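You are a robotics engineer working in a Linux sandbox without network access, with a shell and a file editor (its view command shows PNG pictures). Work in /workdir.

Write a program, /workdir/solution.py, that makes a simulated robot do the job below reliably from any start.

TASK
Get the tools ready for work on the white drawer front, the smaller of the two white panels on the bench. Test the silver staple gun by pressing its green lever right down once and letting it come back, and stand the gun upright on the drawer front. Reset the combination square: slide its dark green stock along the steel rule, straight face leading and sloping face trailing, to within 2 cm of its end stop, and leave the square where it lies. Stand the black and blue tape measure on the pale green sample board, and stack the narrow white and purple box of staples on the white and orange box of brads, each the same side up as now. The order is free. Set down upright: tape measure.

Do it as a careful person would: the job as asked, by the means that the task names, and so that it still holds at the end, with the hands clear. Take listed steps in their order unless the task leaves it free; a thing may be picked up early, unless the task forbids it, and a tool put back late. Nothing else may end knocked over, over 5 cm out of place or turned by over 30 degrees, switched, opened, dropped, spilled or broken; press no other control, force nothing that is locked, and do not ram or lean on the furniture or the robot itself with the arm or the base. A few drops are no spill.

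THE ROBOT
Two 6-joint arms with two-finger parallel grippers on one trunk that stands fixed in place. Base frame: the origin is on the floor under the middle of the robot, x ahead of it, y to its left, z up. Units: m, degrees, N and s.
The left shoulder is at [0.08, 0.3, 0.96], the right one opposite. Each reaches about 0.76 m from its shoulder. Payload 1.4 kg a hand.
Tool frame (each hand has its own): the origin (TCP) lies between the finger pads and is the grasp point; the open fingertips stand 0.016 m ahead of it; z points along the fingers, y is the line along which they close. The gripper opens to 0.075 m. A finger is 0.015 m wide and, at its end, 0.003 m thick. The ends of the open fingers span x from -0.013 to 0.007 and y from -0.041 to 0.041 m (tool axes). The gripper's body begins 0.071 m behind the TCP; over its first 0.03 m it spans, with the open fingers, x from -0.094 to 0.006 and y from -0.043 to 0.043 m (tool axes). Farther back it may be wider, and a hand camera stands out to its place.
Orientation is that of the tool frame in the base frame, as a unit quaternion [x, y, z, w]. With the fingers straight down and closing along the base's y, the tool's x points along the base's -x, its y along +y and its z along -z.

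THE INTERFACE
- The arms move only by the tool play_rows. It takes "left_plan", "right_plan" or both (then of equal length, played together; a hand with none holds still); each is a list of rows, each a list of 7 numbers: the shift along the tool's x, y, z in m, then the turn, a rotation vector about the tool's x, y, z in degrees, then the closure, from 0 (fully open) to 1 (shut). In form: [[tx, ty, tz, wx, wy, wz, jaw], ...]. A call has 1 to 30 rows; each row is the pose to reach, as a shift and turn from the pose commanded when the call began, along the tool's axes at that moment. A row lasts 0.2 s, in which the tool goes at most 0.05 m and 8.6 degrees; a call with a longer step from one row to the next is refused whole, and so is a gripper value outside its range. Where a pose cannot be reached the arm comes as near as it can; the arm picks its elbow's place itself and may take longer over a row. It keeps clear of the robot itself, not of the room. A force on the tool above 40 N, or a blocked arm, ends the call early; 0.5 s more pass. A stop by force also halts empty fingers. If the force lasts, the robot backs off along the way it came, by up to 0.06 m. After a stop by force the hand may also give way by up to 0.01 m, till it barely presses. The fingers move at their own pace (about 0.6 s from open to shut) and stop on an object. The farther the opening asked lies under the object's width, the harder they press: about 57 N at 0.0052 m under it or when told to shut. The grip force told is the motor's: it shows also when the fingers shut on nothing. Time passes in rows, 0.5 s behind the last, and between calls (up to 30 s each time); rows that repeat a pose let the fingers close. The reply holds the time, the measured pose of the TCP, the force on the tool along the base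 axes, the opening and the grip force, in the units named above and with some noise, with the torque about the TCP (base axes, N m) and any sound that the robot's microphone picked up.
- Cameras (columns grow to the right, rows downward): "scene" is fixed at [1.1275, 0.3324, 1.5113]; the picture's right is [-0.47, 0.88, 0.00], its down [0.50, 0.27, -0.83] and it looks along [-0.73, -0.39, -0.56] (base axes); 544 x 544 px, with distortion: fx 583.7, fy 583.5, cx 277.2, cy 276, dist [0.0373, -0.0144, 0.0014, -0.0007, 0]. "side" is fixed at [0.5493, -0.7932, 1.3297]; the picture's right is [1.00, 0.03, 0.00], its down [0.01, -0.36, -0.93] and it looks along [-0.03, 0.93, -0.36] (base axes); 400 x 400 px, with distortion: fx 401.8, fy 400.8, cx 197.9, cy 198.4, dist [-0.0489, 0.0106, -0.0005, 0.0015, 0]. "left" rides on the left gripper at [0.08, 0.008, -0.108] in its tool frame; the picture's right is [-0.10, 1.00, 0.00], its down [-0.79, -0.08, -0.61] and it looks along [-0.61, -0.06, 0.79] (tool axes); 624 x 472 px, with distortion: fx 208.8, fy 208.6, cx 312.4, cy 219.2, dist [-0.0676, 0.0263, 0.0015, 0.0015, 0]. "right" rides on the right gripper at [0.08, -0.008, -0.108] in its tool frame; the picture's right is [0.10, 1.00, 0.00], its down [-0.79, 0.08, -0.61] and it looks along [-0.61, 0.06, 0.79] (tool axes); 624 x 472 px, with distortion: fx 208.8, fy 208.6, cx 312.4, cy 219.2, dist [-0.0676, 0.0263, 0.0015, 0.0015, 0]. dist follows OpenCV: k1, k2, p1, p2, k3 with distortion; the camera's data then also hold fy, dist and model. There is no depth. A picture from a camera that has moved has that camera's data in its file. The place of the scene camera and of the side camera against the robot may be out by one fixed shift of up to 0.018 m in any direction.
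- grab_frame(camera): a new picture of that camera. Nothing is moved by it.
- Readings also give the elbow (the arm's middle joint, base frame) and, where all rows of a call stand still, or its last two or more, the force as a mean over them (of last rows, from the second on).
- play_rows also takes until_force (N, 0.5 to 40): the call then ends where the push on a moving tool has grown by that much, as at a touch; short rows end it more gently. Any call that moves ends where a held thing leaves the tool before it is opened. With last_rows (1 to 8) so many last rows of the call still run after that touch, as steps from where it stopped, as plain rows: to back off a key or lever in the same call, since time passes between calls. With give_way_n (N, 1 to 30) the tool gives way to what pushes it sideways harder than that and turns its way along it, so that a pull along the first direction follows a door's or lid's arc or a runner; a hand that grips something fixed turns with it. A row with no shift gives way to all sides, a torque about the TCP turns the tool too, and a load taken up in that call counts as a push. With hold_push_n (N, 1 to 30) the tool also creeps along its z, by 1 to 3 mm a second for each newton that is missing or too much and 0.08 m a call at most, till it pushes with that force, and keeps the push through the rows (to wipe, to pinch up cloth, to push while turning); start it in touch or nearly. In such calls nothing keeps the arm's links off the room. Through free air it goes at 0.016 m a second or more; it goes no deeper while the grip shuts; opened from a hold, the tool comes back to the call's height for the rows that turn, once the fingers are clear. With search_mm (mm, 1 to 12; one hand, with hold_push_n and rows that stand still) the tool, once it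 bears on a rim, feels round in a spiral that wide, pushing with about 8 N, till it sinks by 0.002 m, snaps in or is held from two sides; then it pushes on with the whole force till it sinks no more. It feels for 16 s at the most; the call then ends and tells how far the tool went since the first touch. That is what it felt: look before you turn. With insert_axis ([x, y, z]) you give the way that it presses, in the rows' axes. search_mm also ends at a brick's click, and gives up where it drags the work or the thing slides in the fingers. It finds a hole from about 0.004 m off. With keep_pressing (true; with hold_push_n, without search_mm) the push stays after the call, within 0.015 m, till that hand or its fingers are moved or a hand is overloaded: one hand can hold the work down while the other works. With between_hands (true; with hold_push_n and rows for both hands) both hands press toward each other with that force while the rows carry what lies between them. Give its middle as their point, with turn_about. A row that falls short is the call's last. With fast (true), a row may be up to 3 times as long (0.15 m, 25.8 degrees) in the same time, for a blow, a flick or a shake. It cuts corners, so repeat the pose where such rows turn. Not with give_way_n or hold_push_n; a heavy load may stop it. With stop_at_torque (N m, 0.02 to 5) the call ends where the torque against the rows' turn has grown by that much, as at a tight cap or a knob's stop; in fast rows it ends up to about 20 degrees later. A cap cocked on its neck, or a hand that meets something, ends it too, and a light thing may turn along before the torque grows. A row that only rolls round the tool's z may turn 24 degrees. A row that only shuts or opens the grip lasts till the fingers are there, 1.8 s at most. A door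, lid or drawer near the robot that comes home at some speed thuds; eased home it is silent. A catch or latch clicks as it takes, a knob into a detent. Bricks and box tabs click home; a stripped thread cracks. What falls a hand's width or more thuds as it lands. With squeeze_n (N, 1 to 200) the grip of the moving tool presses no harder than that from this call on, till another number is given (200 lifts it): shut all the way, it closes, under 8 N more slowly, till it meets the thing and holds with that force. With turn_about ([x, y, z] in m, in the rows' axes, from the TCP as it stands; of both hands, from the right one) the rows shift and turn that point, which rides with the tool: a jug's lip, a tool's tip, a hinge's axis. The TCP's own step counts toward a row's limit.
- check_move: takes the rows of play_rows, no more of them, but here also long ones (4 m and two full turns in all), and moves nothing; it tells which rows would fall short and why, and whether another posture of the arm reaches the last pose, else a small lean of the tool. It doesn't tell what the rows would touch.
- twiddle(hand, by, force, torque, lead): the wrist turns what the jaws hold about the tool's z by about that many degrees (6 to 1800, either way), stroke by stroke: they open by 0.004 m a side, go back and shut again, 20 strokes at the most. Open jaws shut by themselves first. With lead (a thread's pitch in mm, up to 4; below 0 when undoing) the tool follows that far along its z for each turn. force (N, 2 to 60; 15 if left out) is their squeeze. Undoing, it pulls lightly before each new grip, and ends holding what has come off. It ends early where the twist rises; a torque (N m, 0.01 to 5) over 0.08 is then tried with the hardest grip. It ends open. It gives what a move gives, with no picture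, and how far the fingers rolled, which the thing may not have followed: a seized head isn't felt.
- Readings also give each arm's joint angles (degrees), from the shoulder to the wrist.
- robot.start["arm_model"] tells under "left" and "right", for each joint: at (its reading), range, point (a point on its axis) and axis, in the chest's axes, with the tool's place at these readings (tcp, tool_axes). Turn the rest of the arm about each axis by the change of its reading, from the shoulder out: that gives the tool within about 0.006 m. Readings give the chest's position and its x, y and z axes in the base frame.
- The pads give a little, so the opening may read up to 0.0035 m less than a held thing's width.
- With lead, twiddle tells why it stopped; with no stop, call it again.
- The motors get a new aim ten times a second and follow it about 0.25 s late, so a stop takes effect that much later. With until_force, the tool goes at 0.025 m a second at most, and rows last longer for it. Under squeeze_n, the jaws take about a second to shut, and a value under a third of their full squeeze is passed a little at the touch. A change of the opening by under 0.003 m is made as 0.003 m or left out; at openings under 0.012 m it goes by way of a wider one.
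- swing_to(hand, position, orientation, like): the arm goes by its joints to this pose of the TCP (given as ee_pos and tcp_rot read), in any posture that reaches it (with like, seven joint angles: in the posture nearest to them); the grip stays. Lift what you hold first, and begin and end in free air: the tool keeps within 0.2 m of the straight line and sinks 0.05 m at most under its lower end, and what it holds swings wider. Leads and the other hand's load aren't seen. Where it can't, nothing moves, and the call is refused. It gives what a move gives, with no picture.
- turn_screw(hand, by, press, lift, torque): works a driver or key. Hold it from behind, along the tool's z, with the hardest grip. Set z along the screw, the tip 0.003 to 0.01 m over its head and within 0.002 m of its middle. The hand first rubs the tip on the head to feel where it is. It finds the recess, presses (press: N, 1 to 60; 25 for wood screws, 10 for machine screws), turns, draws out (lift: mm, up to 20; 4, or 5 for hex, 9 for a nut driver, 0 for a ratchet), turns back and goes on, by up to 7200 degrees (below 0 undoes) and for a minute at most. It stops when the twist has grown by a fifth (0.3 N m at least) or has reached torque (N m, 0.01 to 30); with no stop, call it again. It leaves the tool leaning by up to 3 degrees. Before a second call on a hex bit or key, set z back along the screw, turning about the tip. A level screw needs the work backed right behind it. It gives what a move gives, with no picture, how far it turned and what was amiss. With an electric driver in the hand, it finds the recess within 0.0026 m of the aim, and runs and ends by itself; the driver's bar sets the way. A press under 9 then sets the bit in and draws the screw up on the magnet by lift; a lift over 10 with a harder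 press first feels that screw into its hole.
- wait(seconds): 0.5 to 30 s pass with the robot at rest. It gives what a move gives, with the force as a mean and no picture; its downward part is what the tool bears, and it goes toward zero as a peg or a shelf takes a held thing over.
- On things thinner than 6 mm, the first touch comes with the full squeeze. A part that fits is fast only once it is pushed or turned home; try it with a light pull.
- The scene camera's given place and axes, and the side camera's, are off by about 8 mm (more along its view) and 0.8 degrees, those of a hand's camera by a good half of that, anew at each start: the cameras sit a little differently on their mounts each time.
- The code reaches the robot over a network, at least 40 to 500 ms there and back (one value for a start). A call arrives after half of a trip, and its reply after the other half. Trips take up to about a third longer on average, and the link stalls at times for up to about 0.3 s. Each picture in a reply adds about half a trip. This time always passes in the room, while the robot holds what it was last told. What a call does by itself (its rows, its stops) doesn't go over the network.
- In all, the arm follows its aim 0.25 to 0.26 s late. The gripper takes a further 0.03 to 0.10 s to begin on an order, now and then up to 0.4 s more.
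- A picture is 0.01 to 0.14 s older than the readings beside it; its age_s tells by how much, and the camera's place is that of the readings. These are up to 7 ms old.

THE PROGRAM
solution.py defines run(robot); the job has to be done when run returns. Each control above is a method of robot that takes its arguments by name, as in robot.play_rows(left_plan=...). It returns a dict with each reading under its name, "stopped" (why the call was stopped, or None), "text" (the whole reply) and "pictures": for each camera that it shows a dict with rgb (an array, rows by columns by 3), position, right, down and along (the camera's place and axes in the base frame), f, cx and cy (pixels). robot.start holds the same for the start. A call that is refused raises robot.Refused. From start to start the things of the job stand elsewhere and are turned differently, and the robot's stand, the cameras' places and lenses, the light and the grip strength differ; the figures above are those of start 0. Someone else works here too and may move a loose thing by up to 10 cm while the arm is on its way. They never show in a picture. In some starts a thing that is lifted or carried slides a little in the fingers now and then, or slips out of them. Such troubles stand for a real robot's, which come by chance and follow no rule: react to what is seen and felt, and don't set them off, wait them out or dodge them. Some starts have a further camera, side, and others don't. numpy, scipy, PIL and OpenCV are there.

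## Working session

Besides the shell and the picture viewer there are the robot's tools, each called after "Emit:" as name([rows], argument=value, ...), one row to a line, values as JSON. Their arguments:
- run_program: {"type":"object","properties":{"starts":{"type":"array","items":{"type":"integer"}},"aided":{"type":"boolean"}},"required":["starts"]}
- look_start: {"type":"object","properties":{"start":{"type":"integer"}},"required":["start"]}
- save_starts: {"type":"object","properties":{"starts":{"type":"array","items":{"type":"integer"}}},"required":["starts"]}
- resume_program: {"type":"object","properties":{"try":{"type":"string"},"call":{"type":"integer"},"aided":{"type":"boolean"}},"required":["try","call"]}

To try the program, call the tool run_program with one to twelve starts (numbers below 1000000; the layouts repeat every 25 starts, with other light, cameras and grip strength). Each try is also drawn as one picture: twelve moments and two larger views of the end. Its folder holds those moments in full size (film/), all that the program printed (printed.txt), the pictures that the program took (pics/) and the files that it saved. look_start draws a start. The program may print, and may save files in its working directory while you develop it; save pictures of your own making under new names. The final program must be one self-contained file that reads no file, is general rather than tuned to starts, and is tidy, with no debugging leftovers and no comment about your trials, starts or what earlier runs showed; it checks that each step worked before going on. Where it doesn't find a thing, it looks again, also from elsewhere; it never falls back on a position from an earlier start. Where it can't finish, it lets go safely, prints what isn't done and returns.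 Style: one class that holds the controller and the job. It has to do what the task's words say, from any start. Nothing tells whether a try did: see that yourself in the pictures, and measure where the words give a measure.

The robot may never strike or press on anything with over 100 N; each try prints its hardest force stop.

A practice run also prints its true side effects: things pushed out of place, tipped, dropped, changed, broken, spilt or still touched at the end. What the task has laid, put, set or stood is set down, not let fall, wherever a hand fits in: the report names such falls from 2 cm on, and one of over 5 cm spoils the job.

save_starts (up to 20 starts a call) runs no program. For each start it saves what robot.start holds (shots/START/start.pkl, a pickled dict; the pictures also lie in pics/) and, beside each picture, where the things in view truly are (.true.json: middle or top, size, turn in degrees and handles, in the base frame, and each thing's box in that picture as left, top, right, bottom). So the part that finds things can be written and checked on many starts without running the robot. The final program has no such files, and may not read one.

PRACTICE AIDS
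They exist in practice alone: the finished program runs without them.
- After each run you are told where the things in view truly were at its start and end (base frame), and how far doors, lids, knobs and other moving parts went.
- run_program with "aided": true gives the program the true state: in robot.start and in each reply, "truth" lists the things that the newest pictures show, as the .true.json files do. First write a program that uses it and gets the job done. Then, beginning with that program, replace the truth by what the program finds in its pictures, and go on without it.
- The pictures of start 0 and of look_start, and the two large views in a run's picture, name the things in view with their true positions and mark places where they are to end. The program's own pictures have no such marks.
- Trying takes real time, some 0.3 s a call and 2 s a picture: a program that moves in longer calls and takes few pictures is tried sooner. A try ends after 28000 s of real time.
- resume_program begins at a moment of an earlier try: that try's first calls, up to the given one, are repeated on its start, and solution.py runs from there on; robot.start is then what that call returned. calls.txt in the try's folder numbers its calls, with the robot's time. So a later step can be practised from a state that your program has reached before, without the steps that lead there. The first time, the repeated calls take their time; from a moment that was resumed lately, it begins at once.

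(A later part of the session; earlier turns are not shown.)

```bash
cd /workdir; ls; ls src dev runs; wc -l src/*; cat build.sh; cat src/0_head.py
```

```text
build.sh
dev
pics
runs
shots
solution.py
src
src_aided
start0
view
dev:
a8.py
armerr.py
armerr2.py
armerr3.py
base.py
cam.py
e1.py
e2.py
e3.py
e4.py
e5.py
e6.py
e7.py
e8.py
edgestat.py
ef.py
fake.py
fing.py
fing2.py
fitall.py
fitk.py
fits.pkl
g1.py
geo.py
geo2.py
geo3.py
kin0.py
logs.py
mont.py
mounts.pkl
rep.py
s2.py
scenecams.pkl
summ.py
t_b.py
t_false.py
t_head.py
t_ik.py
t_mount.py
t_rect.py
t_survey.py
t_tone.py
t_var.py

runs:
003_start0
004_start0
005_start0
006_start0
007_start0
008_start0
009_start0
010_start3
010_start7
011_start3
011_start7
012_start12
012_start3
013_start0
014_start0
015_start0
015_start7
016_start1
016_start13
016_start15
016_start18
016_start19
016_start2
016_start20
016_start3
016_start4
016_start5
016_start8
016_start9

src:
0_head.py
1_move.py
2_see.py
3_job.py
aided.py
  179 src/0_head.py
  267 src/1_move.py
  378 src/2_see.py
  276 src/3_job.py
   77 src/aided.py
 1177 total
#!/bin/sh
cd /workdir; cat src/0_head.py src/1_move.py src/3_job.py src/aided.py > solution.py
"""Gets the tools on the bench ready for work.

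The robot tests the staple gun and stands it on the drawer front, stands the tape measure on the
sample board, stacks the staples on the brads and resets the combination square.

It sees by matching the outlines of the things to edges in its pictures.  One Kalman filter holds
where the things are and how the arms truly stand, so every picture also calibrates the arm.

Poses are 4 x 4 matrices in the base frame, lengths are in metres and angles in degrees.  A thing's
own frame has its origin in the middle of its underside and its x axis along its length.
"""
from itertools import product

import cv2
import numpy as np
from scipy.spatial import ConvexHull
from scipy.spatial.transform import Rotation

X, Y, Z = np.eye(3)

# The arms.  Joints: base, shoulder, elbow, wrist pitch, wrist yaw, roll.
SIDE = {"left": 1, "right": -1}
LOWEST = np.array([-90, -60, 29, -86.5, -85, -116])
HIGHEST = np.array([90, 116, 168, 86.5, 85, 116])
STIFFNESS = np.radians([80, 80, 80, 10, 10, 10])  # N m per degree
FRICTION = np.array([0.15, 0.65, 0.45, 0.3, 0.25, 0.2])  # dead band of each joint
DITHER = np.array([0.35, 1.1, -0.95, 0.6, 0.45, 0.45])
PARKED = np.array([0.0, -5, 80, 84, 0, 0])
LOOKOUTS = np.array([[15, 8, 58, 84, 0, 0], [22, 25, 54, 84, 0, 0], [30, 30, 38, 84, 0, 0]])
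LEANS = np.array(sorted(np.arange(-30.0, 75), key=lambda lean: abs(lean - 0.1)))
WIDEST = 0.075
FINGERTIP = 0.016
# Edges of a finger as its camera sees them: x, distance from the pad's face and z, in millimetres.
FINGER_EDGES = [((-13.1, 0, 2.4), (-39, 0, -37.6)), ((7.7, 2.7, 8.4), (7.7, 7.2, -15.6)),
                ((7.7, 10.7, -23.6), (7.7, 20, -45.6)), ((7.7, 0.5, 12.1), (7.7, 2.1, 12.1))]

# The things.
BENCH = 0.88
WEIGHT = {"gun": 8.0, "tape": 2.5, "staples": 2.0}
LEVER_HEIGHT, LEVER_PIVOT, LEVER_TRAVEL = 0.093, -0.040, 18.0
GUN_BALANCE = -0.010
THICKNESS = {"gun": 0.009, "tape": 0.032, "staples": 0.040}
# Ways to take a thing across its width: height of the fingertips, opening, and how awkward it is.
GRIPS = {"tape": [(0.020, 0.070, 0), (0.030, 0.070, 0.5), (0.020, 0.054, 1), (0.030, 0.054, 1.5)],
         "staples": [(0.005, 0.070, 0), (0.009, 0.070, 0.5), (0.005, 0.057, 1), (0.009, 0.057, 1.5)]}
# Height at which a thing rests on another.
TOPS = {"board": 0.012, "front": 0.011, "brads": 0.030}
# Boxes that hold each thing, as x, y and z ranges in millimetres.
SOLIDS = {
    "gun": [(-85, 85, -14, 14, 0, 42), (-85, -43, -13, 13, 42, 100), (-43, 86, -11, 11, 88, 98)],
    "staples": [(-50, 50, -20, 20, 0, 25)],
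    "brads": [(-42.5, 42.5, -27.5, 27.5, 0, 30)],
    "tape": [(-36, 34, -17, 17, 0, 48), (-29, 29, -16, 16, 48, 59), (-20, 20, -16, 16, 59, 67)],
    "stock": [(-30, 28, -12, 12, 0, 10), (-40, 20, 12, 50, 0, 22), (-40, -10, 50, 100, 0, 15)],
    "front": [(-225, 225, -75, 75, 0, 19)],
    "board": [(-110, 110, -65, 65, 0, 12)],
    "rule": [(-150, 150, -12, 12, 0, 3)],
}
# Weights of log red, green and blue that set a colour off from what lies around it.
TONES = {"white": (-0.5, 0, 1), "bright": (0.3, 0.3, 0.4), "mint": (-1, 1, 0), "green": (-0.6, 1, -0.4),
         "dark": (-0.25, -0.15, 0), "purple": (-0.4, -0.8, 0.5), "orange": (0.8, -0.5, -0.8),
         "black": (-0.12, -0.09, -0.03)}
# Convex patches of one colour by which each thing is known, as corners in millimetres.
PATCHES = {
    "gun": [("green", [*product((-39, 85), (-11, 11), (91.5, 94.5)),
                       *product((-39, 85), (-10, 10), (89.3, 96.7)),
                       *product((-39, 85), (-7, 7), (88, 98))])],
    "brads": [("bright", [*product((-42.5, 42.5), (-27.5, 27.5), (29.9, 30))]),
              ("orange", [*product((-42.5, 42.5), (15, 27.5), (29.9, 30))]),
              ("dark", [*product((-19.5, 19.5), (-1.5, 12), (29.9, 30))])],
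    "staples": [("white", [*product((-50, 50), (-19.7, 20), (24.9, 25))]),
                ("purple", [*product((-50, 50), (10.5, 20), (24.9, 25))])],
    "tape": [("dark", [(33 * np.cos(angle), y, 33 + 33 * np.sin(angle)) for y in (-16, 16)
                       for angle in np.linspace(0, np.pi, 13)] + [*product((-35, 33), (-16, 16), (0, 20))])],
    "stock": [("dark", [(x, y, z) for x, y in ((-40, 12), (38, 12), (-22, 68), (-40, 68)) for z in (0, 15)]),
              ("dark", [(x, y, z) for x, y in ((-40, 68), (-22, 68), (-26, 100), (-40, 100)) for z in (0, 15)]),
              ("dark", [*product((-30, 28), (-12, 12), (3, 10))])],
    "front": [("white", [*product((-225.2, 225.2), (-75.3, 75.3), (18.9, 19))])],
    "board": [("mint", [*product((-100, 100), (-55, 55), (11.9, 12))])],
    "rule": [("white", [*product((-150, 150), (-12, 12), (2.9, 3))])],
    "head": [("dark", [*product((-85, -43), (-13, 13), (42, 100))])],
}
TWO_ENDED = ("gun", "tape", "front", "board", "rule")  # these look much the same from either end
LANDMARKS = ("gun", "staples", "stock", "front")  # one picture is enough to know these

# The filter's state has six numbers for each of these: a shift and a turn, or the joints' offsets.
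SLOT = {name: slice(6 * index, 6 * index + 6) for index, name in enumerate(
    [*SOLIDS, *SIDE, "scene", "left joints", "right joints"])}
UNKNOWN = {"thing": [0.02, 0.02, 0.0003, 0.1, 0.1, 8], "arm": [0.005, 0.005, 0.005, 0.5, 0.5, 0.1],
           "joints": [1.4] * 6, "scene": [0.014, 0.014, 0.014, 0.9, 0.9, 0.9],
           "mount": [0.005, 0.005, 0.005, 0.2, 0.2, 0.2]}
DRIFT = {"thing": [0.0003, 0.0003, 0, 0, 0, 0.15], "arm": [0.0008, 0.0008, 0.0008, 0.05, 0.05, 0],
         "joints": [0.05, 0.05, 0.05, 0.15, 0.15, 0.12]}


def shift(vector):
    """Pose that only moves by the vector (or poses for several vectors)."""
    vector = np.asarray(vector, float)
    pose = np.tile(np.eye(4), vector.shape[:-1] + (1, 1))
    pose[..., :3, 3] = vector
    return pose


def turn(axis, degrees=1.0):
    """Pose that only turns about the axis (or poses for several angles)."""
    vector = np.asarray(degrees, float)[..., None] * axis
    pose = np.tile(np.eye(4), vector.shape[:-1] + (1, 1))
    matrices = Rotation.from_rotvec(vector.reshape(-1, 3), degrees=True).as_matrix()
    pose[..., :3, :3] = matrices.reshape(vector.shape[:-1] + (3, 3))
    return pose


def displace(pose, change):
    """The pose shifted by the first three numbers and turned on the spot by the last three."""
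    moved = turn(change[..., 3:]) @ pose
    moved[..., :3, 3] = pose[..., :3, 3] + change[..., :3]
    return moved


def apply(pose, points):
    origin = pose[..., None, :3, 3] if pose.ndim > 2 else pose[:3, 3]
    return np.asarray(points) @ np.swapaxes(pose[..., :3, :3], -1, -2) + origin


def rotation_vector(pose):
    return Rotation.from_matrix(pose[..., :3, :3]).as_rotvec(degrees=True)


def heading(pose):
    return np.degrees(np.arctan2(pose[..., 1, 0], pose[..., 0, 0]))


def wrap(degrees, period=360):
    return (degrees + period / 2) % period - period / 2


def tool_pose(position, pointing, closing):
    """Pose of a hand from the way its fingers point and the line along which they close."""
    z = np.asarray(pointing, float) / np.linalg.norm(pointing)
    y = closing - z * (z @ closing)
    y /= np.linalg.norm(y)
    pose = shift(position)
    pose[:3, :3] = np.stack([np.cross(y, z), y, z], 1)
    return pose


def blend(start, end, parts):
    """Poses at the given parts of the straight way from one pose to another."""
    parts = np.asarray(parts, float)
    poses = start @ turn(rotation_vector(np.linalg.inv(start) @ end), parts)
    poses[..., :3, 3] = start[:3, 3] + parts[..., None] * (end[:3, 3] - start[:3, 3])
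    return poses


class BenchJob:
    """The controller of the two arms, their eyes, and the job."""

    def __init__(self, robot):
        self.robot = robot
        self.reading = robot.start
        self.stand = {hand: self.shoulder(hand) for hand in SIDE}  # true place of arms and scene camera
        self.stand["scene"] = self.given_camera(robot.start["pictures"]["scene"])
        self.offset = {hand: np.zeros(6) for hand in SIDE}  # true joint angles less the read ones
        self.given_mount = {hand: np.linalg.inv(self.read_pose(hand))
                            @ self.given_camera(robot.start["pictures"][hand]) for hand in SIDE}
        self.mount = dict(self.given_mount)  # true place of a camera on its hand
        self.aim = {hand: self.read_joints(hand) for hand in SIDE}  # what the motors were told
        self.goal = dict(self.aim)  # where the joints should be
        self.slack = {hand: np.zeros(6) for hand in SIDE}
        self.sag = {hand: np.zeros(6) for hand in SIDE}
        self.push = {hand: np.zeros(6) for hand in SIDE}  # force and torque the hand exerts
        self.opening = {hand: WIDEST for hand in SIDE}
        self.held = {hand: None for hand in SIDE}  # name and pose in the hand
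        self.things = {}  # last known poses
        self.lost = set(SOLIDS)
        self.edges = {name: self.edges_of(name) for name in PATCHES}
        self.spread = np.zeros((6 * len(SLOT), 6 * len(SLOT)))
        self.random = np.random.default_rng(0)
        self.sounds = ""
```

```bash
cd /workdir; cat src/1_move.py
```

```text
    # ---------------------------------------------------------------- kinematics

    @staticmethod
    def shoulder(hand):
        return shift([0.06, 0.3 * SIDE[hand], 0.96])

    @staticmethod
    def links(joints):
        """Frames of the elbow, the wrist and the tool, seen from the shoulder."""
        q = np.moveaxis(np.asarray(joints, float), -1, 0)
        elbow = turn(Z, q[0]) @ shift(0.02 * X) @ turn(Y, q[1]) @ shift(0.264 * Z)
        wrist = elbow @ turn(Y, q[2] - 90) @ shift([0.245, 0, 0.06])
        tool = (wrist @ turn(Y, q[3]) @ shift(0.074 * X) @ turn(Z, q[4]) @ turn(Y, 90)
                @ turn(Z, q[5]) @ shift([0.044, 0, 0.1663]))
        return elbow, wrist, tool

    @staticmethod
    def angles(tool):
        """Joint angles for a tool seen from the shoulder; out of reach, the elbow is too straight."""
        x, y, z, tip = np.moveaxis(tool[..., :3, :], -1, 0)
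        wrist = tip - 0.1663 * z - 0.044 * x
        base = np.arctan2(wrist[..., 1], wrist[..., 0])
        cos, sin = np.cos(base), np.sin(base)
        pitch = np.arctan2(-z[..., 2], z[..., 0] * cos + z[..., 1] * sin)
        yaw = np.arcsin(np.clip(z[..., 1] * cos - z[..., 0] * sin, -1, 1))
        out = np.hypot(wrist[..., 0], wrist[..., 1]) - 0.02 - 0.074 * np.cos(pitch)
        up = wrist[..., 2] + 0.074 * np.sin(pitch)
        span, upper, lower = np.hypot(out, up), 0.264, np.hypot(0.245, 0.06)
        rise = np.arccos(np.clip((upper**2 + span**2 - lower**2) / (2 * upper * span), -1, 1))
        bend = np.arccos(np.clip((upper**2 + lower**2 - span**2) / (2 * upper * lower), -1, 1))
        shoulder = np.pi / 2 - np.arctan2(up, out) - rise
        elbow = np.pi - bend + np.arctan2(0.06, 0.245)
        top = np.stack([np.sin(pitch) * cos, np.sin(pitch) * sin, np.cos(pitch)], -1)
        roll = np.arctan2((y * top).sum(-1), -(x * top).sum(-1))
        joints = [base, shoulder, elbow, pitch - shoulder - elbow + np.pi / 2, yaw, roll]
        return np.degrees(np.stack(joints, -1))

    def forward(self, hand, joints):
        """True pose of the tool at these joint readings."""
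        return self.stand[hand] @ self.links(joints + self.offset[hand])[-1]

    def inverse(self, hand, pose):
        """Joint readings at which the tool truly has this pose."""
        return self.angles(np.linalg.inv(self.stand[hand]) @ pose) - self.offset[hand]

    @staticmethod
    def room(joints):
        """Degrees left to the nearest joint limit; below zero the posture can't be taken."""
        return np.minimum(joints - LOWEST, HIGHEST - joints).min(-1)

    def jacobian(self, hand, joints):
        """Shift (m) and turn (rad) of the tool for a radian of each joint, as rows."""
        here = self.forward(hand, joints)
        moved = self.forward(hand, joints + 0.01 * np.eye(6))
        return np.hstack([(moved[:, :3, 3] - here[:3, 3]) / np.radians(0.01),
                          rotation_vector(moved @ np.linalg.inv(here)) / 0.01])

    def read_pose(self, hand):
        pose = shift(self.reading[hand + "_ee_pos"])
        pose[:3, :3] = Rotation.from_quat(self.reading[hand + "_tcp_rot"]).as_matrix()
        return pose

    def read_joints(self, hand):
        return self.angles(np.linalg.inv(self.shoulder(hand)) @ self.read_pose(hand))

    def true_pose(self, hand):
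        return self.forward(hand, self.read_joints(hand))

    def reach(self, hand, poses, margin=0.5):
        """Joint angles for poses, leaning the hand outward where it must, and by how much."""
        poses = np.reshape(poses, (-1, 1, 4, 4))
        out = poses[:, 0, :3, 3] - self.stand[hand][:3, 3]
        across = np.cross(out, Z) / np.hypot(out[:, :1], out[:, 1:2])
        leaning = turn(across[:, None], np.tile(LEANS, (len(poses), 1))) @ poses
        leaning[..., :3, 3] = poses[..., :3, 3]
        joints = self.inverse(hand, leaning)
        possible = self.room(joints * [1, 1, 1, 1, 1, 0]) > margin
        first = possible.argmax(1)
        return joints[np.arange(len(poses)), first], np.where(possible.any(1), abs(LEANS[first]), np.inf)

    def joints_for(self, hand, pose):
        """Joint readings at which the hand truly is at the pose, or leans as little as it can."""
        (joints,), (lean,) = self.reach(hand, pose)
        if lean == np.inf:
            raise RuntimeError(f"the {hand} hand can't reach {pose[:3, 3].round(2)}")
        return joints.clip(LOWEST + 0.5, HIGHEST - 0.5)

    # ---------------------------------------------------------------- keeping clear

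    def arm_balls(self, hand, joints, opening):
        """Balls that fill the hand and the forearm: their centres and their radii."""
        half = opening / 2
        balls = []
        for z, back, thick in ((13, 0, 4), (2, -8, 8), (-10, -16, 12), (-25, -29, 17),
                               (-42, -46, 23), (-60, -80, 28)):
            radius = min(thick / 2, 6)
            for x in np.linspace(min(back + radius, 6 - radius), 6 - radius, 2 - back // 25):
                for y in {radius, thick - radius}:
                    balls += [(x, side * (y + 1000 * half), z, radius) for side in (-1, 1)]
        wide = max(43, 1000 * half + 28) - 10
        balls += [(x, y, z, 10) for x in (-84, -58, -30, -4) for z in (-80, -94)
                  for y in np.linspace(-wide, wide, 4)]
        balls += [(-44, 0, z, 34) for z in (-125, -150, -180)]
        balls += [(x, 0, -122, 12) for x in (0, 22, 44, 66)] + [(88, 8 * SIDE[hand], -118, 19)]
        balls = np.array(balls) / 1000
        elbow, wrist, tool = (self.stand[hand] @ link for link in self.links(joints + self.offset[hand]))
        parts = np.linspace(0, 1, 6)[:, None]
        forearm = wrist[..., None, :3, 3] * (1 - parts) + elbow[..., None, :3, 3] * parts
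        centres = apply(tool, balls[:, :3])
        return np.concatenate([centres, forearm], -2), np.r_[balls[:, 3], [0.042] * len(parts)]

    def gap_to_things(self, centres, radii, ignore=()):
        """Least distance of a set of balls (or of each of several sets) from the things."""
        gap = centres[..., 2] - BENCH if "bench" not in ignore else np.ones(centres.shape[:-1])
        for name, pose in self.things.items():
            if name in ignore:
                continue
            local = (centres - pose[:3, 3]) @ pose[:3, :3]
            for solid in np.array(SOLIDS[name]) / 1000:
                outside = np.maximum(solid[::2] - local, local - solid[1::2]).clip(0)
                gap = np.minimum(gap, np.sqrt((outside**2).sum(-1)))
        return (gap - radii).min(-1)

    def clearance(self, hand, joints, opening, ignore=(), other=None):
        """Least distance of the arm from the things and from the other arm, for each posture."""
        centres, radii = self.arm_balls(hand, joints, opening)
        partner = "left" if hand == "right" else "right"
        others, sizes = self.arm_balls(partner, self.goal[partner] if other is None else other,
                                       self.opening[partner])
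        apart = np.linalg.norm(centres[..., ::3, None, :] - others[::3], axis=-1)
        apart = (apart - radii[::3, None] - sizes[::3]).min((-1, -2))
        return np.minimum(self.gap_to_things(centres, radii, ignore), apart - 0.02)

    # ---------------------------------------------------------------- moving

    def send(self, hand, aims, **options):
        """Plays joint aims as rows; raises where the arm was stopped."""
        aims = self.forward(hand, np.clip(aims, LOWEST - [0, 0, 6, 0.7, 0, 0], HIGHEST + 0.7))
        poses, last = [], self.aim[hand]
        for aim in aims:
            step = np.linalg.inv(last) @ aim
            parts = int(max(np.linalg.norm(step[:3, 3]) / 0.048,
                            np.linalg.norm(rotation_vector(step)) / 8.3)) + 1
            poses.extend(blend(last, aim, np.arange(1, parts + 1) / parts))
            last = aim
        jaw = float(np.clip(1 - self.opening[hand] / WIDEST, 0, 1))
        self.sounds = ""
        while poses:
            steps = np.linalg.inv(self.aim[hand]) @ np.array(poses[:30])
            turns = rotation_vector(steps)
            too_far = np.flatnonzero(np.linalg.norm(turns, axis=1) > 160)
            count = too_far[0] if len(too_far) else len(steps)
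            rows = np.c_[steps[:, :3, 3], turns, np.full(len(steps), jaw)][:count]
            self.reading = self.robot.play_rows(**{hand + "_plan": rows.tolist()}, **options)
            self.aim[hand], poses = poses[count - 1], poses[count:]
            self.sounds += " ".join(line for line in self.reading["text"].splitlines()
                                    if line.startswith("heard"))
            if self.reading["stopped"]:
                self.goal[hand] = self.read_joints(hand)
                self.aim[hand] = self.read_pose(hand)
                raise RuntimeError(self.reading["stopped"])

    def give(self, hand, joints, push):
        """How far the soft joints give way when the hand exerts a force and torque."""
        return self.jacobian(hand, joints) @ push / STIFFNESS if np.any(push) else np.zeros(6)

    def aims_along(self, hand, path, speed, push=None, count=None):
        """Joint aims that follow a path smoothly and make up for the joints' friction and give.

        The force and torque that the hand exerts change evenly to `push` on the way.
        """
        path = np.vstack([self.goal[hand], path])
        poses = self.forward(hand, path)
        steps = np.linalg.inv(poses[:-1]) @ poses[1:]
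        lengths = np.maximum(np.linalg.norm(steps[:, :3, 3], axis=1),
                             0.005 * np.abs(np.diff(path, axis=0)).max(1))
        way = np.r_[0, np.cumsum(lengths + 1e-9)]
        start = self.push[hand]
        push = start if push is None else np.asarray(push, float)
        count = count or 2 + int(max(way[-1] / (0.2 * speed), np.linalg.norm((push - start)[:3]) / 2))
        aims = []
        for time in np.arange(1, count + 1) / count:
            part = time - 0.09 * np.sin(2 * np.pi * time)
            joints = np.array([np.interp(part * way[-1], way, column) for column in path.T])
            self.slack[hand] = np.clip(self.slack[hand] + 3 * (joints - self.goal[hand]),
                                       -FRICTION, FRICTION)
            self.goal[hand] = joints
            aims.append(joints + self.slack[hand] + self.sag[hand]
                        + self.give(hand, joints, start + part * (push - start)))
        self.push[hand] = push
        return aims

    def drive(self, hand, path, speed=0.15, push=None, **options):
        aims = self.aims_along(hand, path, speed, push)
        self.send(hand, aims + aims[-1:], **options)

    def line(self, hand, poses):
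        """Joint path that takes the tool along straight lines through true poses."""
        last = self.forward(hand, self.goal[hand])
        path = []
        for pose in np.reshape(poses, (-1, 4, 4)):
            path += [self.joints_for(hand, part) for part in blend(last, pose, np.arange(1, 7) / 6)]
            last = pose
        return path

    def glide(self, hand, poses, speed=0.06, **options):
        self.drive(hand, self.line(hand, poses), speed, **options)

    def settle(self, hand, within=0.002):
        """Shakes the joints out of their dead band until the tool rests where it should."""
        goal = self.goal[hand]
        wanted = self.forward(hand, goal)[:3, 3]
        for attempt in range(3):
            if np.linalg.norm(self.read_pose(hand)[:3, 3] - wanted) < within:
                return
            if attempt:
                self.sag[hand] = np.clip(self.sag[hand] + goal - self.read_joints(hand), -2, 2)
            middle = goal + self.sag[hand] + self.give(hand, goal, self.push[hand])
            self.slack[hand] = np.zeros(6)
            swings = np.repeat([1, -0.85, 0.7, -0.55, 0.4, -0.2, 0], 2)[:-1]
            self.send(hand, middle + swings[:, None] * DITHER)

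    def grip(self, hand, opening):
        """Opens or shuts the fingers on the spot and returns how far apart they come to rest."""
        self.opening[hand] = opening
        self.send(hand, [self.inverse(hand, self.aim[hand])] * 4)
        return self.reading[hand + "_width"]

    def travel(self, hand, joints):
        """Takes an empty hand to a posture by the shortest way that keeps clear of everything."""
        def above(posture, back, up):
            pose = self.forward(hand, posture)
            return self.joints_for(hand, shift(up * Z) @ pose @ shift(-back * Z))

        def detours(posture):
            found = [[]]
            for back, up in ((0, 0.04), (0.04, 0.02), (0, 0.09), (0.05, 0.09), (0, 0.15)):
                try:
                    found.append([above(posture, back, up)])
                except RuntimeError:
                    pass
            return found

        start = self.goal[hand]
        opening = max(self.opening[hand], self.reading[hand + "_width"])
        ends = self.clearance(hand, np.array([start, joints]), opening)
        folded = np.r_[(start[0] + joints[0]) / 2, -10, 85, 60, 0, (start[5] + joints[5]) / 2]
        routes = [np.array([start] + first + middle + last + [joints]) for first in detours(start)
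                  for last in detours(joints) for middle in ([], [folded])]
        routes.sort(key=lambda route: np.abs(np.diff(route, axis=0)).max(1).sum())
        best, least = None, -1.0
        for route in routes:
            path = np.vstack([np.linspace(a, b, int(np.abs(b - a).max() / 3) + 2)
                              for a, b in zip(route, route[1:])])
            tips = self.forward(hand, path)[:, :3, 3]
            wanted = np.minimum(0.03, np.minimum(
                *(end + 0.25 * np.linalg.norm(tips - tip, axis=1) - 0.002
                  for end, tip in zip(ends, tips[[0, -1]]))))
            spare = (self.clearance(hand, path, opening) - wanted).min()
            if spare > least:
                best, least = path, spare
            if spare > 0:
                break
        if least < -0.015:
            raise RuntimeError(f"the {hand} hand finds no free way")
        self.drive(hand, best, 0.14)
```

```bash
cd /workdir; cat src/2_see.py
```

```text
    # ---------------------------------------------------------------- outlines and pictures

    @staticmethod
    def edges_of(name):
        """Pieces of a thing's edges: middle, span, middle of the patch, both faces' normals, tone."""
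        hulls = [ConvexHull(np.array(corners) / 1000) for _, corners in PATCHES[name]]
        pieces = []
        for hull, (tone, _) in zip(hulls, PATCHES[name]):
            for face, neighbours in enumerate(hull.neighbors):
                for beside in neighbours[neighbours > face]:
                    normals = hull.equations[[face, beside], :3]
                    start, end = hull.points[np.intersect1d(*hull.simplices[[face, beside]])]
                    count = round(np.linalg.norm(end - start) / 0.003) * (normals[0] @ normals[1] < 0.999)
                    for index in range(count):
                        middle = start + (index + 0.5) / count * (end - start)
                        outside = [(other.equations @ [*middle, 1]).max() > 0.0005 for other in hulls]
                        if tone != PATCHES[name][0][0]:  # of a stripe only the edge across the label counts
                            wanted = (1000 * abs(middle[:2]) + 1 < SOLIDS[name][0][1:4:2]).all()
                        else:
                            wanted = name != "stock" or sum(outside) == len(hulls) - 1
                        if wanted:
                            pieces.append([middle, (end - start) / count, hull.points.mean(0),
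                                           *normals, TONES[tone]])
        return np.array(pieces)

    @staticmethod
    def given_camera(picture):
        return tool_pose(picture["position"], picture["along"], np.array(picture["down"]))

    def picture(self, camera):
        """A new view: the picture with its lens, and how the arms stood."""
        view = dict(self.robot.grab_frame(camera=camera)["pictures"][camera], camera=camera)
        smooth = cv2.GaussianBlur(view["rgb"].astype(np.float32), (0, 0), 0.7)
        view["image"] = 0.7 * np.log(smooth + 12) - 0.15 * np.log(280 - smooth)  # opens up the highlights
        view["arms"] = {hand: (self.read_joints(hand), self.reading[hand + "_width"]) for hand in SIDE}
        if camera in SIDE:
            tool = self.given_camera(view) @ np.linalg.inv(self.given_mount[camera])
            view["joints"] = self.angles(np.linalg.inv(self.shoulder(camera)) @ tool)
        return view

    def place_camera(self, view):
        """Brings a view's camera, and the arms that block it, to where they are now thought to be."""
        name = view["camera"]
        view["pose"] = self.forward(name, view["joints"]) @ self.mount[name] if name in SIDE else self.stand[name]
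        view["balls"] = [self.arm_balls(hand, *view["arms"][hand]) for hand in SIDE]

    @staticmethod
    def project(view, points):
        local = (points - view["pose"][:3, 3]) @ view["pose"][:3, :3]
        x, y = np.moveaxis(local[..., :2] / np.maximum(local[..., 2:], 0.001), -1, 0)
        k1, k2, p1, p2, _ = view["dist"]
        square = x * x + y * y
        scale = 1 + square * (k1 + k2 * square) + 2 * (p1 * y + p2 * x)
        return np.stack([view["f"] * (x * scale + p2 * square) + view["cx"],
                         view["fy"] * (y * scale + p1 * square) + view["cy"]], -1)

    @staticmethod
    def colours(view, pixels):
        pixels = pixels.astype(np.float32)
        return cv2.remap(view["image"], pixels[..., 0], pixels[..., 1], cv2.INTER_LINEAR,
                         borderMode=cv2.BORDER_REPLICATE)

    def in_sight(self, view, points, things):
        """Which points lie in the picture and behind neither a thing nor an arm."""
        eye, pixels = view["pose"][:3, 3], self.project(view, points)
        rays = points - eye
        seen = ((pixels > 4) & (pixels < np.array(view["image"].shape[1::-1]) - 5)).all(1)
        seen &= rays @ view["pose"][:3, 2] > 0.03
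        for name, pose in things.items():
            origin, ways = (eye - pose[:3, 3]) @ pose[:3, :3], rays @ pose[:3, :3] + 1e-12
            for solid in np.array(SOLIDS[name]) / 1000:
                low, high = (solid[::2] + 0.0012 - origin) / ways, (solid[1::2] - 0.0012 - origin) / ways
                enter = np.minimum(low, high).max(1)
                seen &= (enter > np.maximum(low, high).min(1)) | (enter < 0) | (enter > 1)
        lengths = np.linalg.norm(rays, axis=1, keepdims=True)
        for centres, radii in view["balls"]:
            apart = np.linalg.norm(centres - eye, axis=1)
            depth = rays / lengths @ (centres - eye).T
            seen &= ~((apart > radii + 0.035) & (depth > 0) & (depth < lengths)
                      & (apart**2 - depth**2 < (radii + 0.003)**2)).any(1)
        return seen

    def trace(self, view, pieces):
        """Pieces of edge as a view shows them; the normals point into the patch."""
        points = pieces[:, 0]
        pixels = self.project(view, points)
        spans = self.project(view, points + pieces[:, 1]) - pixels
        lengths = np.linalg.norm(spans, axis=1)
        normals = spans[:, ::-1] * [1, -1] / lengths[:, None]
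        inward = self.project(view, points + 0.01 * (pieces[:, 2] - points)) - pixels
        normals *= np.sign((inward * normals).sum(1, keepdims=True))
        return {"view": view, "points": points, "pixels": pixels, "normals": normals,
                "tones": pieces[:, -1], "weights": np.minimum(lengths / 6, 1)}

    def outline(self, view, name, pose, edges=None):
        """The visible outline of a thing at a pose, and what part of the whole outline that is."""
        pieces = self.edges[edges or name].copy()
        pieces[:, :5] = pieces[:, :5] @ pose[:3, :3].T
        pieces[:, [0, 2]] += pose[:3, 3]
        facing = ((view["pose"][:3, 3] - pieces[:, :1]) * pieces[:, 3:5]).sum(2)
        pieces = pieces[facing[:, 0] * facing[:, 1] < 0]
        seen = self.in_sight(view, pieces[:, 0], {**self.known(), name: pose})
        return dict(self.trace(view, pieces[seen]), part=seen.mean())

    def outlines(self, views, name, pose, edges=None):
        """A thing's outlines in those of the views that show enough of it."""
        found = [self.outline(view, name, pose, edges) for view in views]
        return [outline for outline in found if outline["part"] > 0.3 and outline["weights"].sum() > 8]

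    def edge_offsets(self, outline, reach):
        """How many pixels inward the picture's edge lies at each piece, and how clear it is."""
        steps = np.arange(-reach - 1.5, reach + 1.6, 0.5)
        across = outline["pixels"][:, None] + outline["normals"][:, None] * steps[:, None]
        tone = cv2.blur((self.colours(outline["view"], across) * outline["tones"][:, None]).sum(-1), (1, 5))
        rise = tone[:, 4:] - tone[:, :-4]
        before, middle, after, steps = rise[:, :-2], rise[:, 1:-1], rise[:, 2:], steps[3:-3]
        peaks = middle * (middle >= before) * (middle >= after)
        best = np.arange(len(peaks)), (peaks * (1 - 0.4 * (steps / reach)**2)).argmax(1)
        fine = (after - before)[best] / np.maximum((2 * middle - before - after)[best], 1e-6)
        return steps[best[1]] + 0.25 * fine.clip(-1, 1), (peaks[best] / 0.02 - 1).clip(0, 1)

    def agreement(self, views, name, pose):
        """Share of a thing's outline that lies on edges in the views, or None if too little shows."""
        shares, lengths = [], []
        for outline in self.outlines(views, name, pose):
            offsets, clear = self.edge_offsets(outline, 4)
            allowed = 1.5 + 0.15 / np.linalg.norm(outline["points"] - outline["view"]["pose"][:3, 3], axis=1)
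            shares.append(np.average(clear * (allowed - abs(offsets)).clip(0, 1), weights=outline["weights"]))
            lengths.append(outline["weights"].sum())
        return np.average(shares, weights=lengths) if shares else None

    def contrast(self, outline, pixels, width):
        inside, outside = (self.colours(outline["view"], pixels + side * width * outline["normals"])
                           for side in (1, -1))
        return ((inside - outside) * outline["tones"]).sum(-1)

    def match(self, outlines, pivot, spread, tries, widths=(4, 3, 2, 1.5)):
        """Shift and turn about a pivot, within the spread, that lays outlines best on edges."""
        shares = np.sqrt([outline["weights"].sum() for outline in outlines])
        outlines = [{key: value[::1 + len(outline["points"]) * len(outlines) // 200] if np.ndim(value) else value
                     for key, value in outline.items()} for outline in outlines]
        prior, best = np.linalg.inv(spread), np.zeros(6)
        for width in widths:
            changes = np.vstack([best, self.random.multivariate_normal(best, spread, tries)])
            moves = displace(shift(pivot), changes) @ shift(-pivot)
            costs = 0.002 * (changes @ prior * changes).sum(1)
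            for outline, share in zip(outlines, shares / shares.sum()):
                contrast = self.contrast(outline, self.project(outline["view"], apply(moves, outline["points"])), width)
                costs -= share * np.average(np.tanh(contrast / 0.15), 1, outline["weights"])
            order = np.argsort(costs)
            best, spread = changes[order[0]], 0.8 * np.cov(changes[order[:15]].T) + 0.05 * spread
        return best

    def calibrate_mount(self, hand, views):
        """Finds where a camera truly sits on its hand from how it sees the open fingers."""
        half = views[0]["arms"][hand][1] / 2
        pieces = []
        for side, ends in product((-1, 1), FINGER_EDGES):
            start, end = (np.array(ends) / 1000 + half * Y) * [1, side, 1]
            count = int(np.linalg.norm(end - start) / 0.004) + 3
            pieces += [[point, (end - start) / 2, [0, side * (half + 0.003), -0.033], TONES["black"]]
                       for point in np.linspace(start, end, count)]
        mount = self.given_mount[hand]
        view = dict(views[0], pose=mount, image=np.mean([view["image"] for view in views], 0))
        outline = dict(self.trace(view, np.array(pieces)), weights=np.ones(len(pieces)))
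        change = self.match([outline], mount[:3, 3], np.diag(UNKNOWN["mount"])**2, 1500, (4, 3, 2, 1.5, 1, 1))
        self.mount[hand] = displace(mount, -change)

    # ---------------------------------------------------------------- finding things

    def known(self):
        return {name: pose for name, pose in self.things.items() if name not in self.lost}

    def candidates(self, views, name, level):
        """Likely poses of a thing, from the views spread out flat at the height of its patches."""
        if name == "rule":  # it runs through the stock
            slides = np.arange(-0.11, 0.12, 0.015)[:, None] * X
            return list(self.things["stock"] @ shift(slides)) if "stock" in self.things else []
        cell = 0.003
        grid = np.stack(np.meshgrid(np.arange(0.35, 0.95 if name in ("gun", "front") else 0.7, cell), np.arange(-0.5, 0.5, cell),
                                    level + self.edges[name][:, 2, 2].mean(), indexing="ij"), -1)[:, :, 0]
        others = {other: pose for other, pose in self.known().items() if other != name}
        sources = {tone: np.zeros(grid.shape[:2], np.float32) for tone, _ in PATCHES[name]}
        for view in views:
            flat = cv2.GaussianBlur(self.colours(view, self.project(view, grid)), (0, 0), 4 if name == "tape" else 0.8)
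            coarse = grid[::3, ::3]
            seen = self.in_sight(view, coarse.reshape(-1, 3), others).reshape(coarse.shape[:2])
            seen = seen.repeat(3, 0).repeat(3, 1)[:len(flat), :flat.shape[1]]
            for tone in sources:
                slopes = np.array(np.gradient(flat @ TONES[tone]))
                slopes *= seen / np.maximum(np.hypot(*slopes), 0.04)
                sources[tone] -= np.gradient(slopes[0], axis=0) + np.gradient(slopes[1], axis=1)
        half = int(np.linalg.norm(self.edges[name][:, 0, :2], axis=1).max() / cell) + 2
        angles = np.arange(-180, 0 if name in TWO_ENDED else 180, max(2, 150 // half))
        scores = np.zeros((len(angles), *grid.shape[:2]), np.float32)
        for score, angle in zip(scores, angles):
            masks = {tone: np.zeros((2 * half + 1, 2 * half + 1), np.float32) for tone in sources}
            for tone, corners in PATCHES[name]:
                corners = apply(turn(Z, angle), corners)[:, 1::-1] / 1000 / cell + half
                cv2.fillConvexPoly(masks[tone], cv2.convexHull(np.int32(16 * corners)), 1, shift=4)
            for tone in sources:
                score += cv2.filter2D(sources[tone], -1, masks[tone], borderType=cv2.BORDER_CONSTANT)
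        if name not in ("front", "board"):
            above = (grid * [1, 1, 0] + (level + 0.022) * Z)[..., None, :]
            scores[:, self.gap_to_things(above, 0, {name, "bench", "front", *self.lost}) < 0.005] = -np.inf
        poses = []
        for _ in range(3):
            row, column = np.unravel_index(scores.max(0).argmax(), grid.shape[:2])
            spot = scores[:, max(row - 7, 0):row + 8, max(column - 7, 0):column + 8]
            for _ in range(6 if name == "tape" else 3):  # the tape's heading hardly shows when flat
                index, down, across = np.unravel_index(spot.argmax(), spot.shape)
                x, y, _ = grid[max(row - 7, 0) + down, max(column - 7, 0) + across]
                poses.append(shift([x, y, level]) @ turn(Z, angles[index]))
                spot[abs(wrap(angles - angles[index])) < 16] = -np.inf
            spot[:] = -np.inf
        return poses

    def head_first(self, views, pose):
        """Of the two guns that could have this lever, the one whose head shows in the views."""
        def edginess(gun):
            return sum(abs(self.contrast(outline, outline["pixels"][None], 1.5)).clip(0, 0.04).mean() - 0.022
                       for outline in self.outlines(views, "gun", gun, "head"))

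        return max(pose, pose @ shift(2 * self.edges["gun"][0, 2, 0] * X) @ turn(Z, 180), key=edginess)

    def refine(self, views, name, pose, deviations):
        """A likely pose of a thing moved to fit the views: the evidence for it, its agreement, the pose."""
        outlines = self.outlines(views, name, pose)
        if not outlines:
            return -1, 0, pose
        pose = displace(pose, self.match(outlines, pose[:3, 3], np.diag(deviations)**2, 200, (5, 3, 2, 1.5)))
        shown = sum(outline["part"] for outline in outlines) / (0.4 + 0.2 * len(views))
        self.cand_note(name, pose, self.agreement(views, name, pose) or 0)
        agreement = self.agreement(views, name, pose) or 0
        return (agreement - 0.15) * np.sqrt(shown), agreement * min(shown, 1), pose

    def search(self, views, name, enough):
        """Looks for a thing all over the bench and takes the best find if it agrees well enough."""
        last = [self.things[name]] if name in self.things else []
        levels = {round(BENCH + 0.012 * (name == "gun"), 3), *(round(pose[2, 3], 3) for pose in last)}
        finds = [(0, 0, pose) for pose in last + sum((self.candidates(views, name, z) for z in levels), [])]
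        wide = 0.012 if name == "tape" else 0.005
        for deviations, count in (([wide, wide, 0.002, 0.7, 0.7, 7], 5), ([0.004, 0.004, 0.002, 0.5, 0.5, 6], 2),
                                  ([0.002, 0.002, 0.001, 0.3, 0.3, 2], 1)):
            finds = sorted((self.refine(views, name, pose, deviations) for _, _, pose in finds),
                           key=lambda find: -find[0])[:count]
        best = finds[0][1:] if finds and finds[0][1] > enough else (enough, None)
        self.trace_note(views, name, *best)
        if best[1] is not None:
            self.things[name] = self.head_first(views, best[1]) if name == "gun" else best[1]
            self.loosen(name, UNKNOWN["thing"], afresh=True)
            self.lost.discard(name)
        return best[1] is not None

    # ---------------------------------------------------------------- keeping track

    def loosen(self, name, deviations, afresh=False):
        """Makes the filter less sure of something, or lets it forget all it knew about it."""
        if afresh:
            self.spread[SLOT[name]] = self.spread[:, SLOT[name]] = 0
        self.spread[SLOT[name], SLOT[name]] += np.diag(deviations)**2

    def forget(self):
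        for name in SLOT:
            kind = "thing" if name in SOLIDS else "arm" if name in SIDE else name.split()[-1]
            self.loosen(name, UNKNOWN[kind], afresh=True)

    def correct(self, change):
        for poses in (self.things, self.stand):
            for name, pose in poses.items():
                poses[name] = displace(pose, change[SLOT[name]])
        for hand in SIDE:
            self.offset[hand] = self.offset[hand] + change[SLOT[hand + " joints"]]

    def camera_slopes(self, view):
        """How the camera shifts and turns with each number of the filter's state."""
        name, eye = view["camera"], view["pose"][:3, 3]
        slopes = np.zeros((len(self.spread), 6))
        slopes[SLOT[name]] = np.eye(6)
        slopes[SLOT[name]][3:, :3] = np.radians(np.cross(np.eye(3), eye - self.stand[name][:3, 3]))
        if name in SIDE:
            moves = self.jacobian(name, view["joints"])
            sway = np.cross(moves[:, 3:], eye - self.forward(name, view["joints"])[:3, 3])
            slopes[SLOT[name + " joints"]] = np.c_[np.radians(moves[:, :3] + sway), moves[:, 3:]]
        return slopes

    def in_view(self, view):
        """Outlines of the known things that show in a view."""
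        self.place_camera(view)
        found = {name: self.outline(view, name, pose) for name, pose in self.known().items()}
        return {name: outline for name, outline in found.items() if len(outline["points"]) > 3}

    def fit(self, view, change, reaches):
        """Kalman update by a view's edges; adds to the change so far and returns the new spread."""
        prior = np.linalg.inv(self.spread)
        information = prior
        for reach in reaches:
            outlines = self.in_view(view)
            camera, slopes = view["pose"], self.camera_slopes(view)
            rows, offsets, weights = [np.zeros((0, len(prior)))], [[]], [[]]
            for name, outline in outlines.items():
                points = outline["points"]
                nudged = self.project(view, points[:, None] + 1e-5 * np.eye(3))
                pull = ((nudged - outline["pixels"][:, None]) * outline["normals"][:, None]).sum(-1) / 1e-5
                row = -np.c_[pull, np.radians(np.cross(points - camera[:3, 3], pull))] @ slopes.T
                row[:, SLOT[name]] = np.c_[pull, np.radians(np.cross(points - self.things[name][:3, 3], pull))]
                offset, clear = self.edge_offsets(outline, reach)
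                rows.append(row)
                offsets.append(offset)
                weights.append(clear * outline["weights"])
            rows, offsets, weights = np.vstack(rows), np.hstack(offsets), np.hstack(weights)
            step = np.zeros(len(prior))
            for _ in range(5):
                trusted = rows.T * weights / (1 + ((offsets - rows @ step) / max(reach / 4, 0.6))**2)
                information = prior + trusted @ rows
                step = np.linalg.solve(information, trusted @ offsets - prior @ change)
            self.correct(step)
            change += step
        self.place_camera(view)
        return np.linalg.inv(information)

    def support_of(self, name, pose):
        """The thing on which another one rests at this pose, if any."""
        for other in ("brads", "board", "front") if name in WEIGHT else ():
            if other in self.things:
                local = np.linalg.inv(self.things[other]) @ pose
                if (1000 * abs(local[:2, 3]) < SOLIDS[other][0][1:4:2]).all():
                    return other
        return None

    def let_rest(self, name, change):
        """Makes the filter expect a thing to stand level on the bench or on what lies under it."""
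        pose, rows = self.things[name], np.arange(len(change))[SLOT[name]][2:5]
        support = self.support_of(name, pose) or ("board" if name == "gun" and "board" not in self.things else None)
        change[rows] = pose[2, 3] - BENCH - TOPS.get(support, 0), *np.degrees(np.cross(Z, pose[:3, 2]))[:2]
        self.spread[rows] = self.spread[:, rows] = 0
        self.spread[rows, rows] = np.square(UNKNOWN["thing"][2:5])

    def see(self, view, seek=()):
        """Takes in a view; things that aren't where they were count as lost unless they are sought."""
        name, change = view["camera"], np.zeros(len(self.spread))
        for thing in self.things:
            self.loosen(thing, DRIFT["thing"])
            self.let_rest(thing, change)
        if name in SIDE:
            self.loosen(name, DRIFT["arm"])
            self.loosen(name + " joints", DRIFT["joints"])
        outlines = self.in_view(view)
        slopes = self.camera_slopes(view)
        spread = slopes.T @ self.spread @ slopes
        if outlines and np.trace(spread[3:, 3:]) > 3 and np.mean(
                [self.agreement([view], thing, self.things[thing]) or 0 for thing in outlines]) < 0.45:
            sway = self.match(list(outlines.values()), view["pose"][:3, 3], 1.5 * spread, 2500, (6, 4, 3, 2))
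            step = -self.spread @ slopes @ np.linalg.solve(spread, sway)
            self.correct(step)
            change += step
        self.fit(view, change, (8, 5, 3))
        for thing, pose in self.known().items():
            agreement = self.agreement([view], thing, pose)
            if agreement is not None and agreement < 0.3:
                self.lost.add(thing)
        for thing in seek:
            if thing in self.lost and self.search([view], thing, 0.75):
                change[SLOT[thing]] = 0
                self.let_rest(thing, change)
        self.spread = self.fit(view, change, (4, 3, 2))

    def take_stock(self, views):
        """Takes in views from several sides and finds in them every thing that isn't in its place."""
        for view in views:
            self.see(view)
        for name in SOLIDS:
            agreement = name in self.things and self.agreement(views, name, self.things[name]) or 0
            if agreement > 0.65 or self.search(views, name, max(agreement + 0.05, 0.5)) or agreement > 0.45:
                self.lost.discard(name)
        if "gun" in self.things:
            self.things["gun"] = self.head_first(views, self.things["gun"])
```

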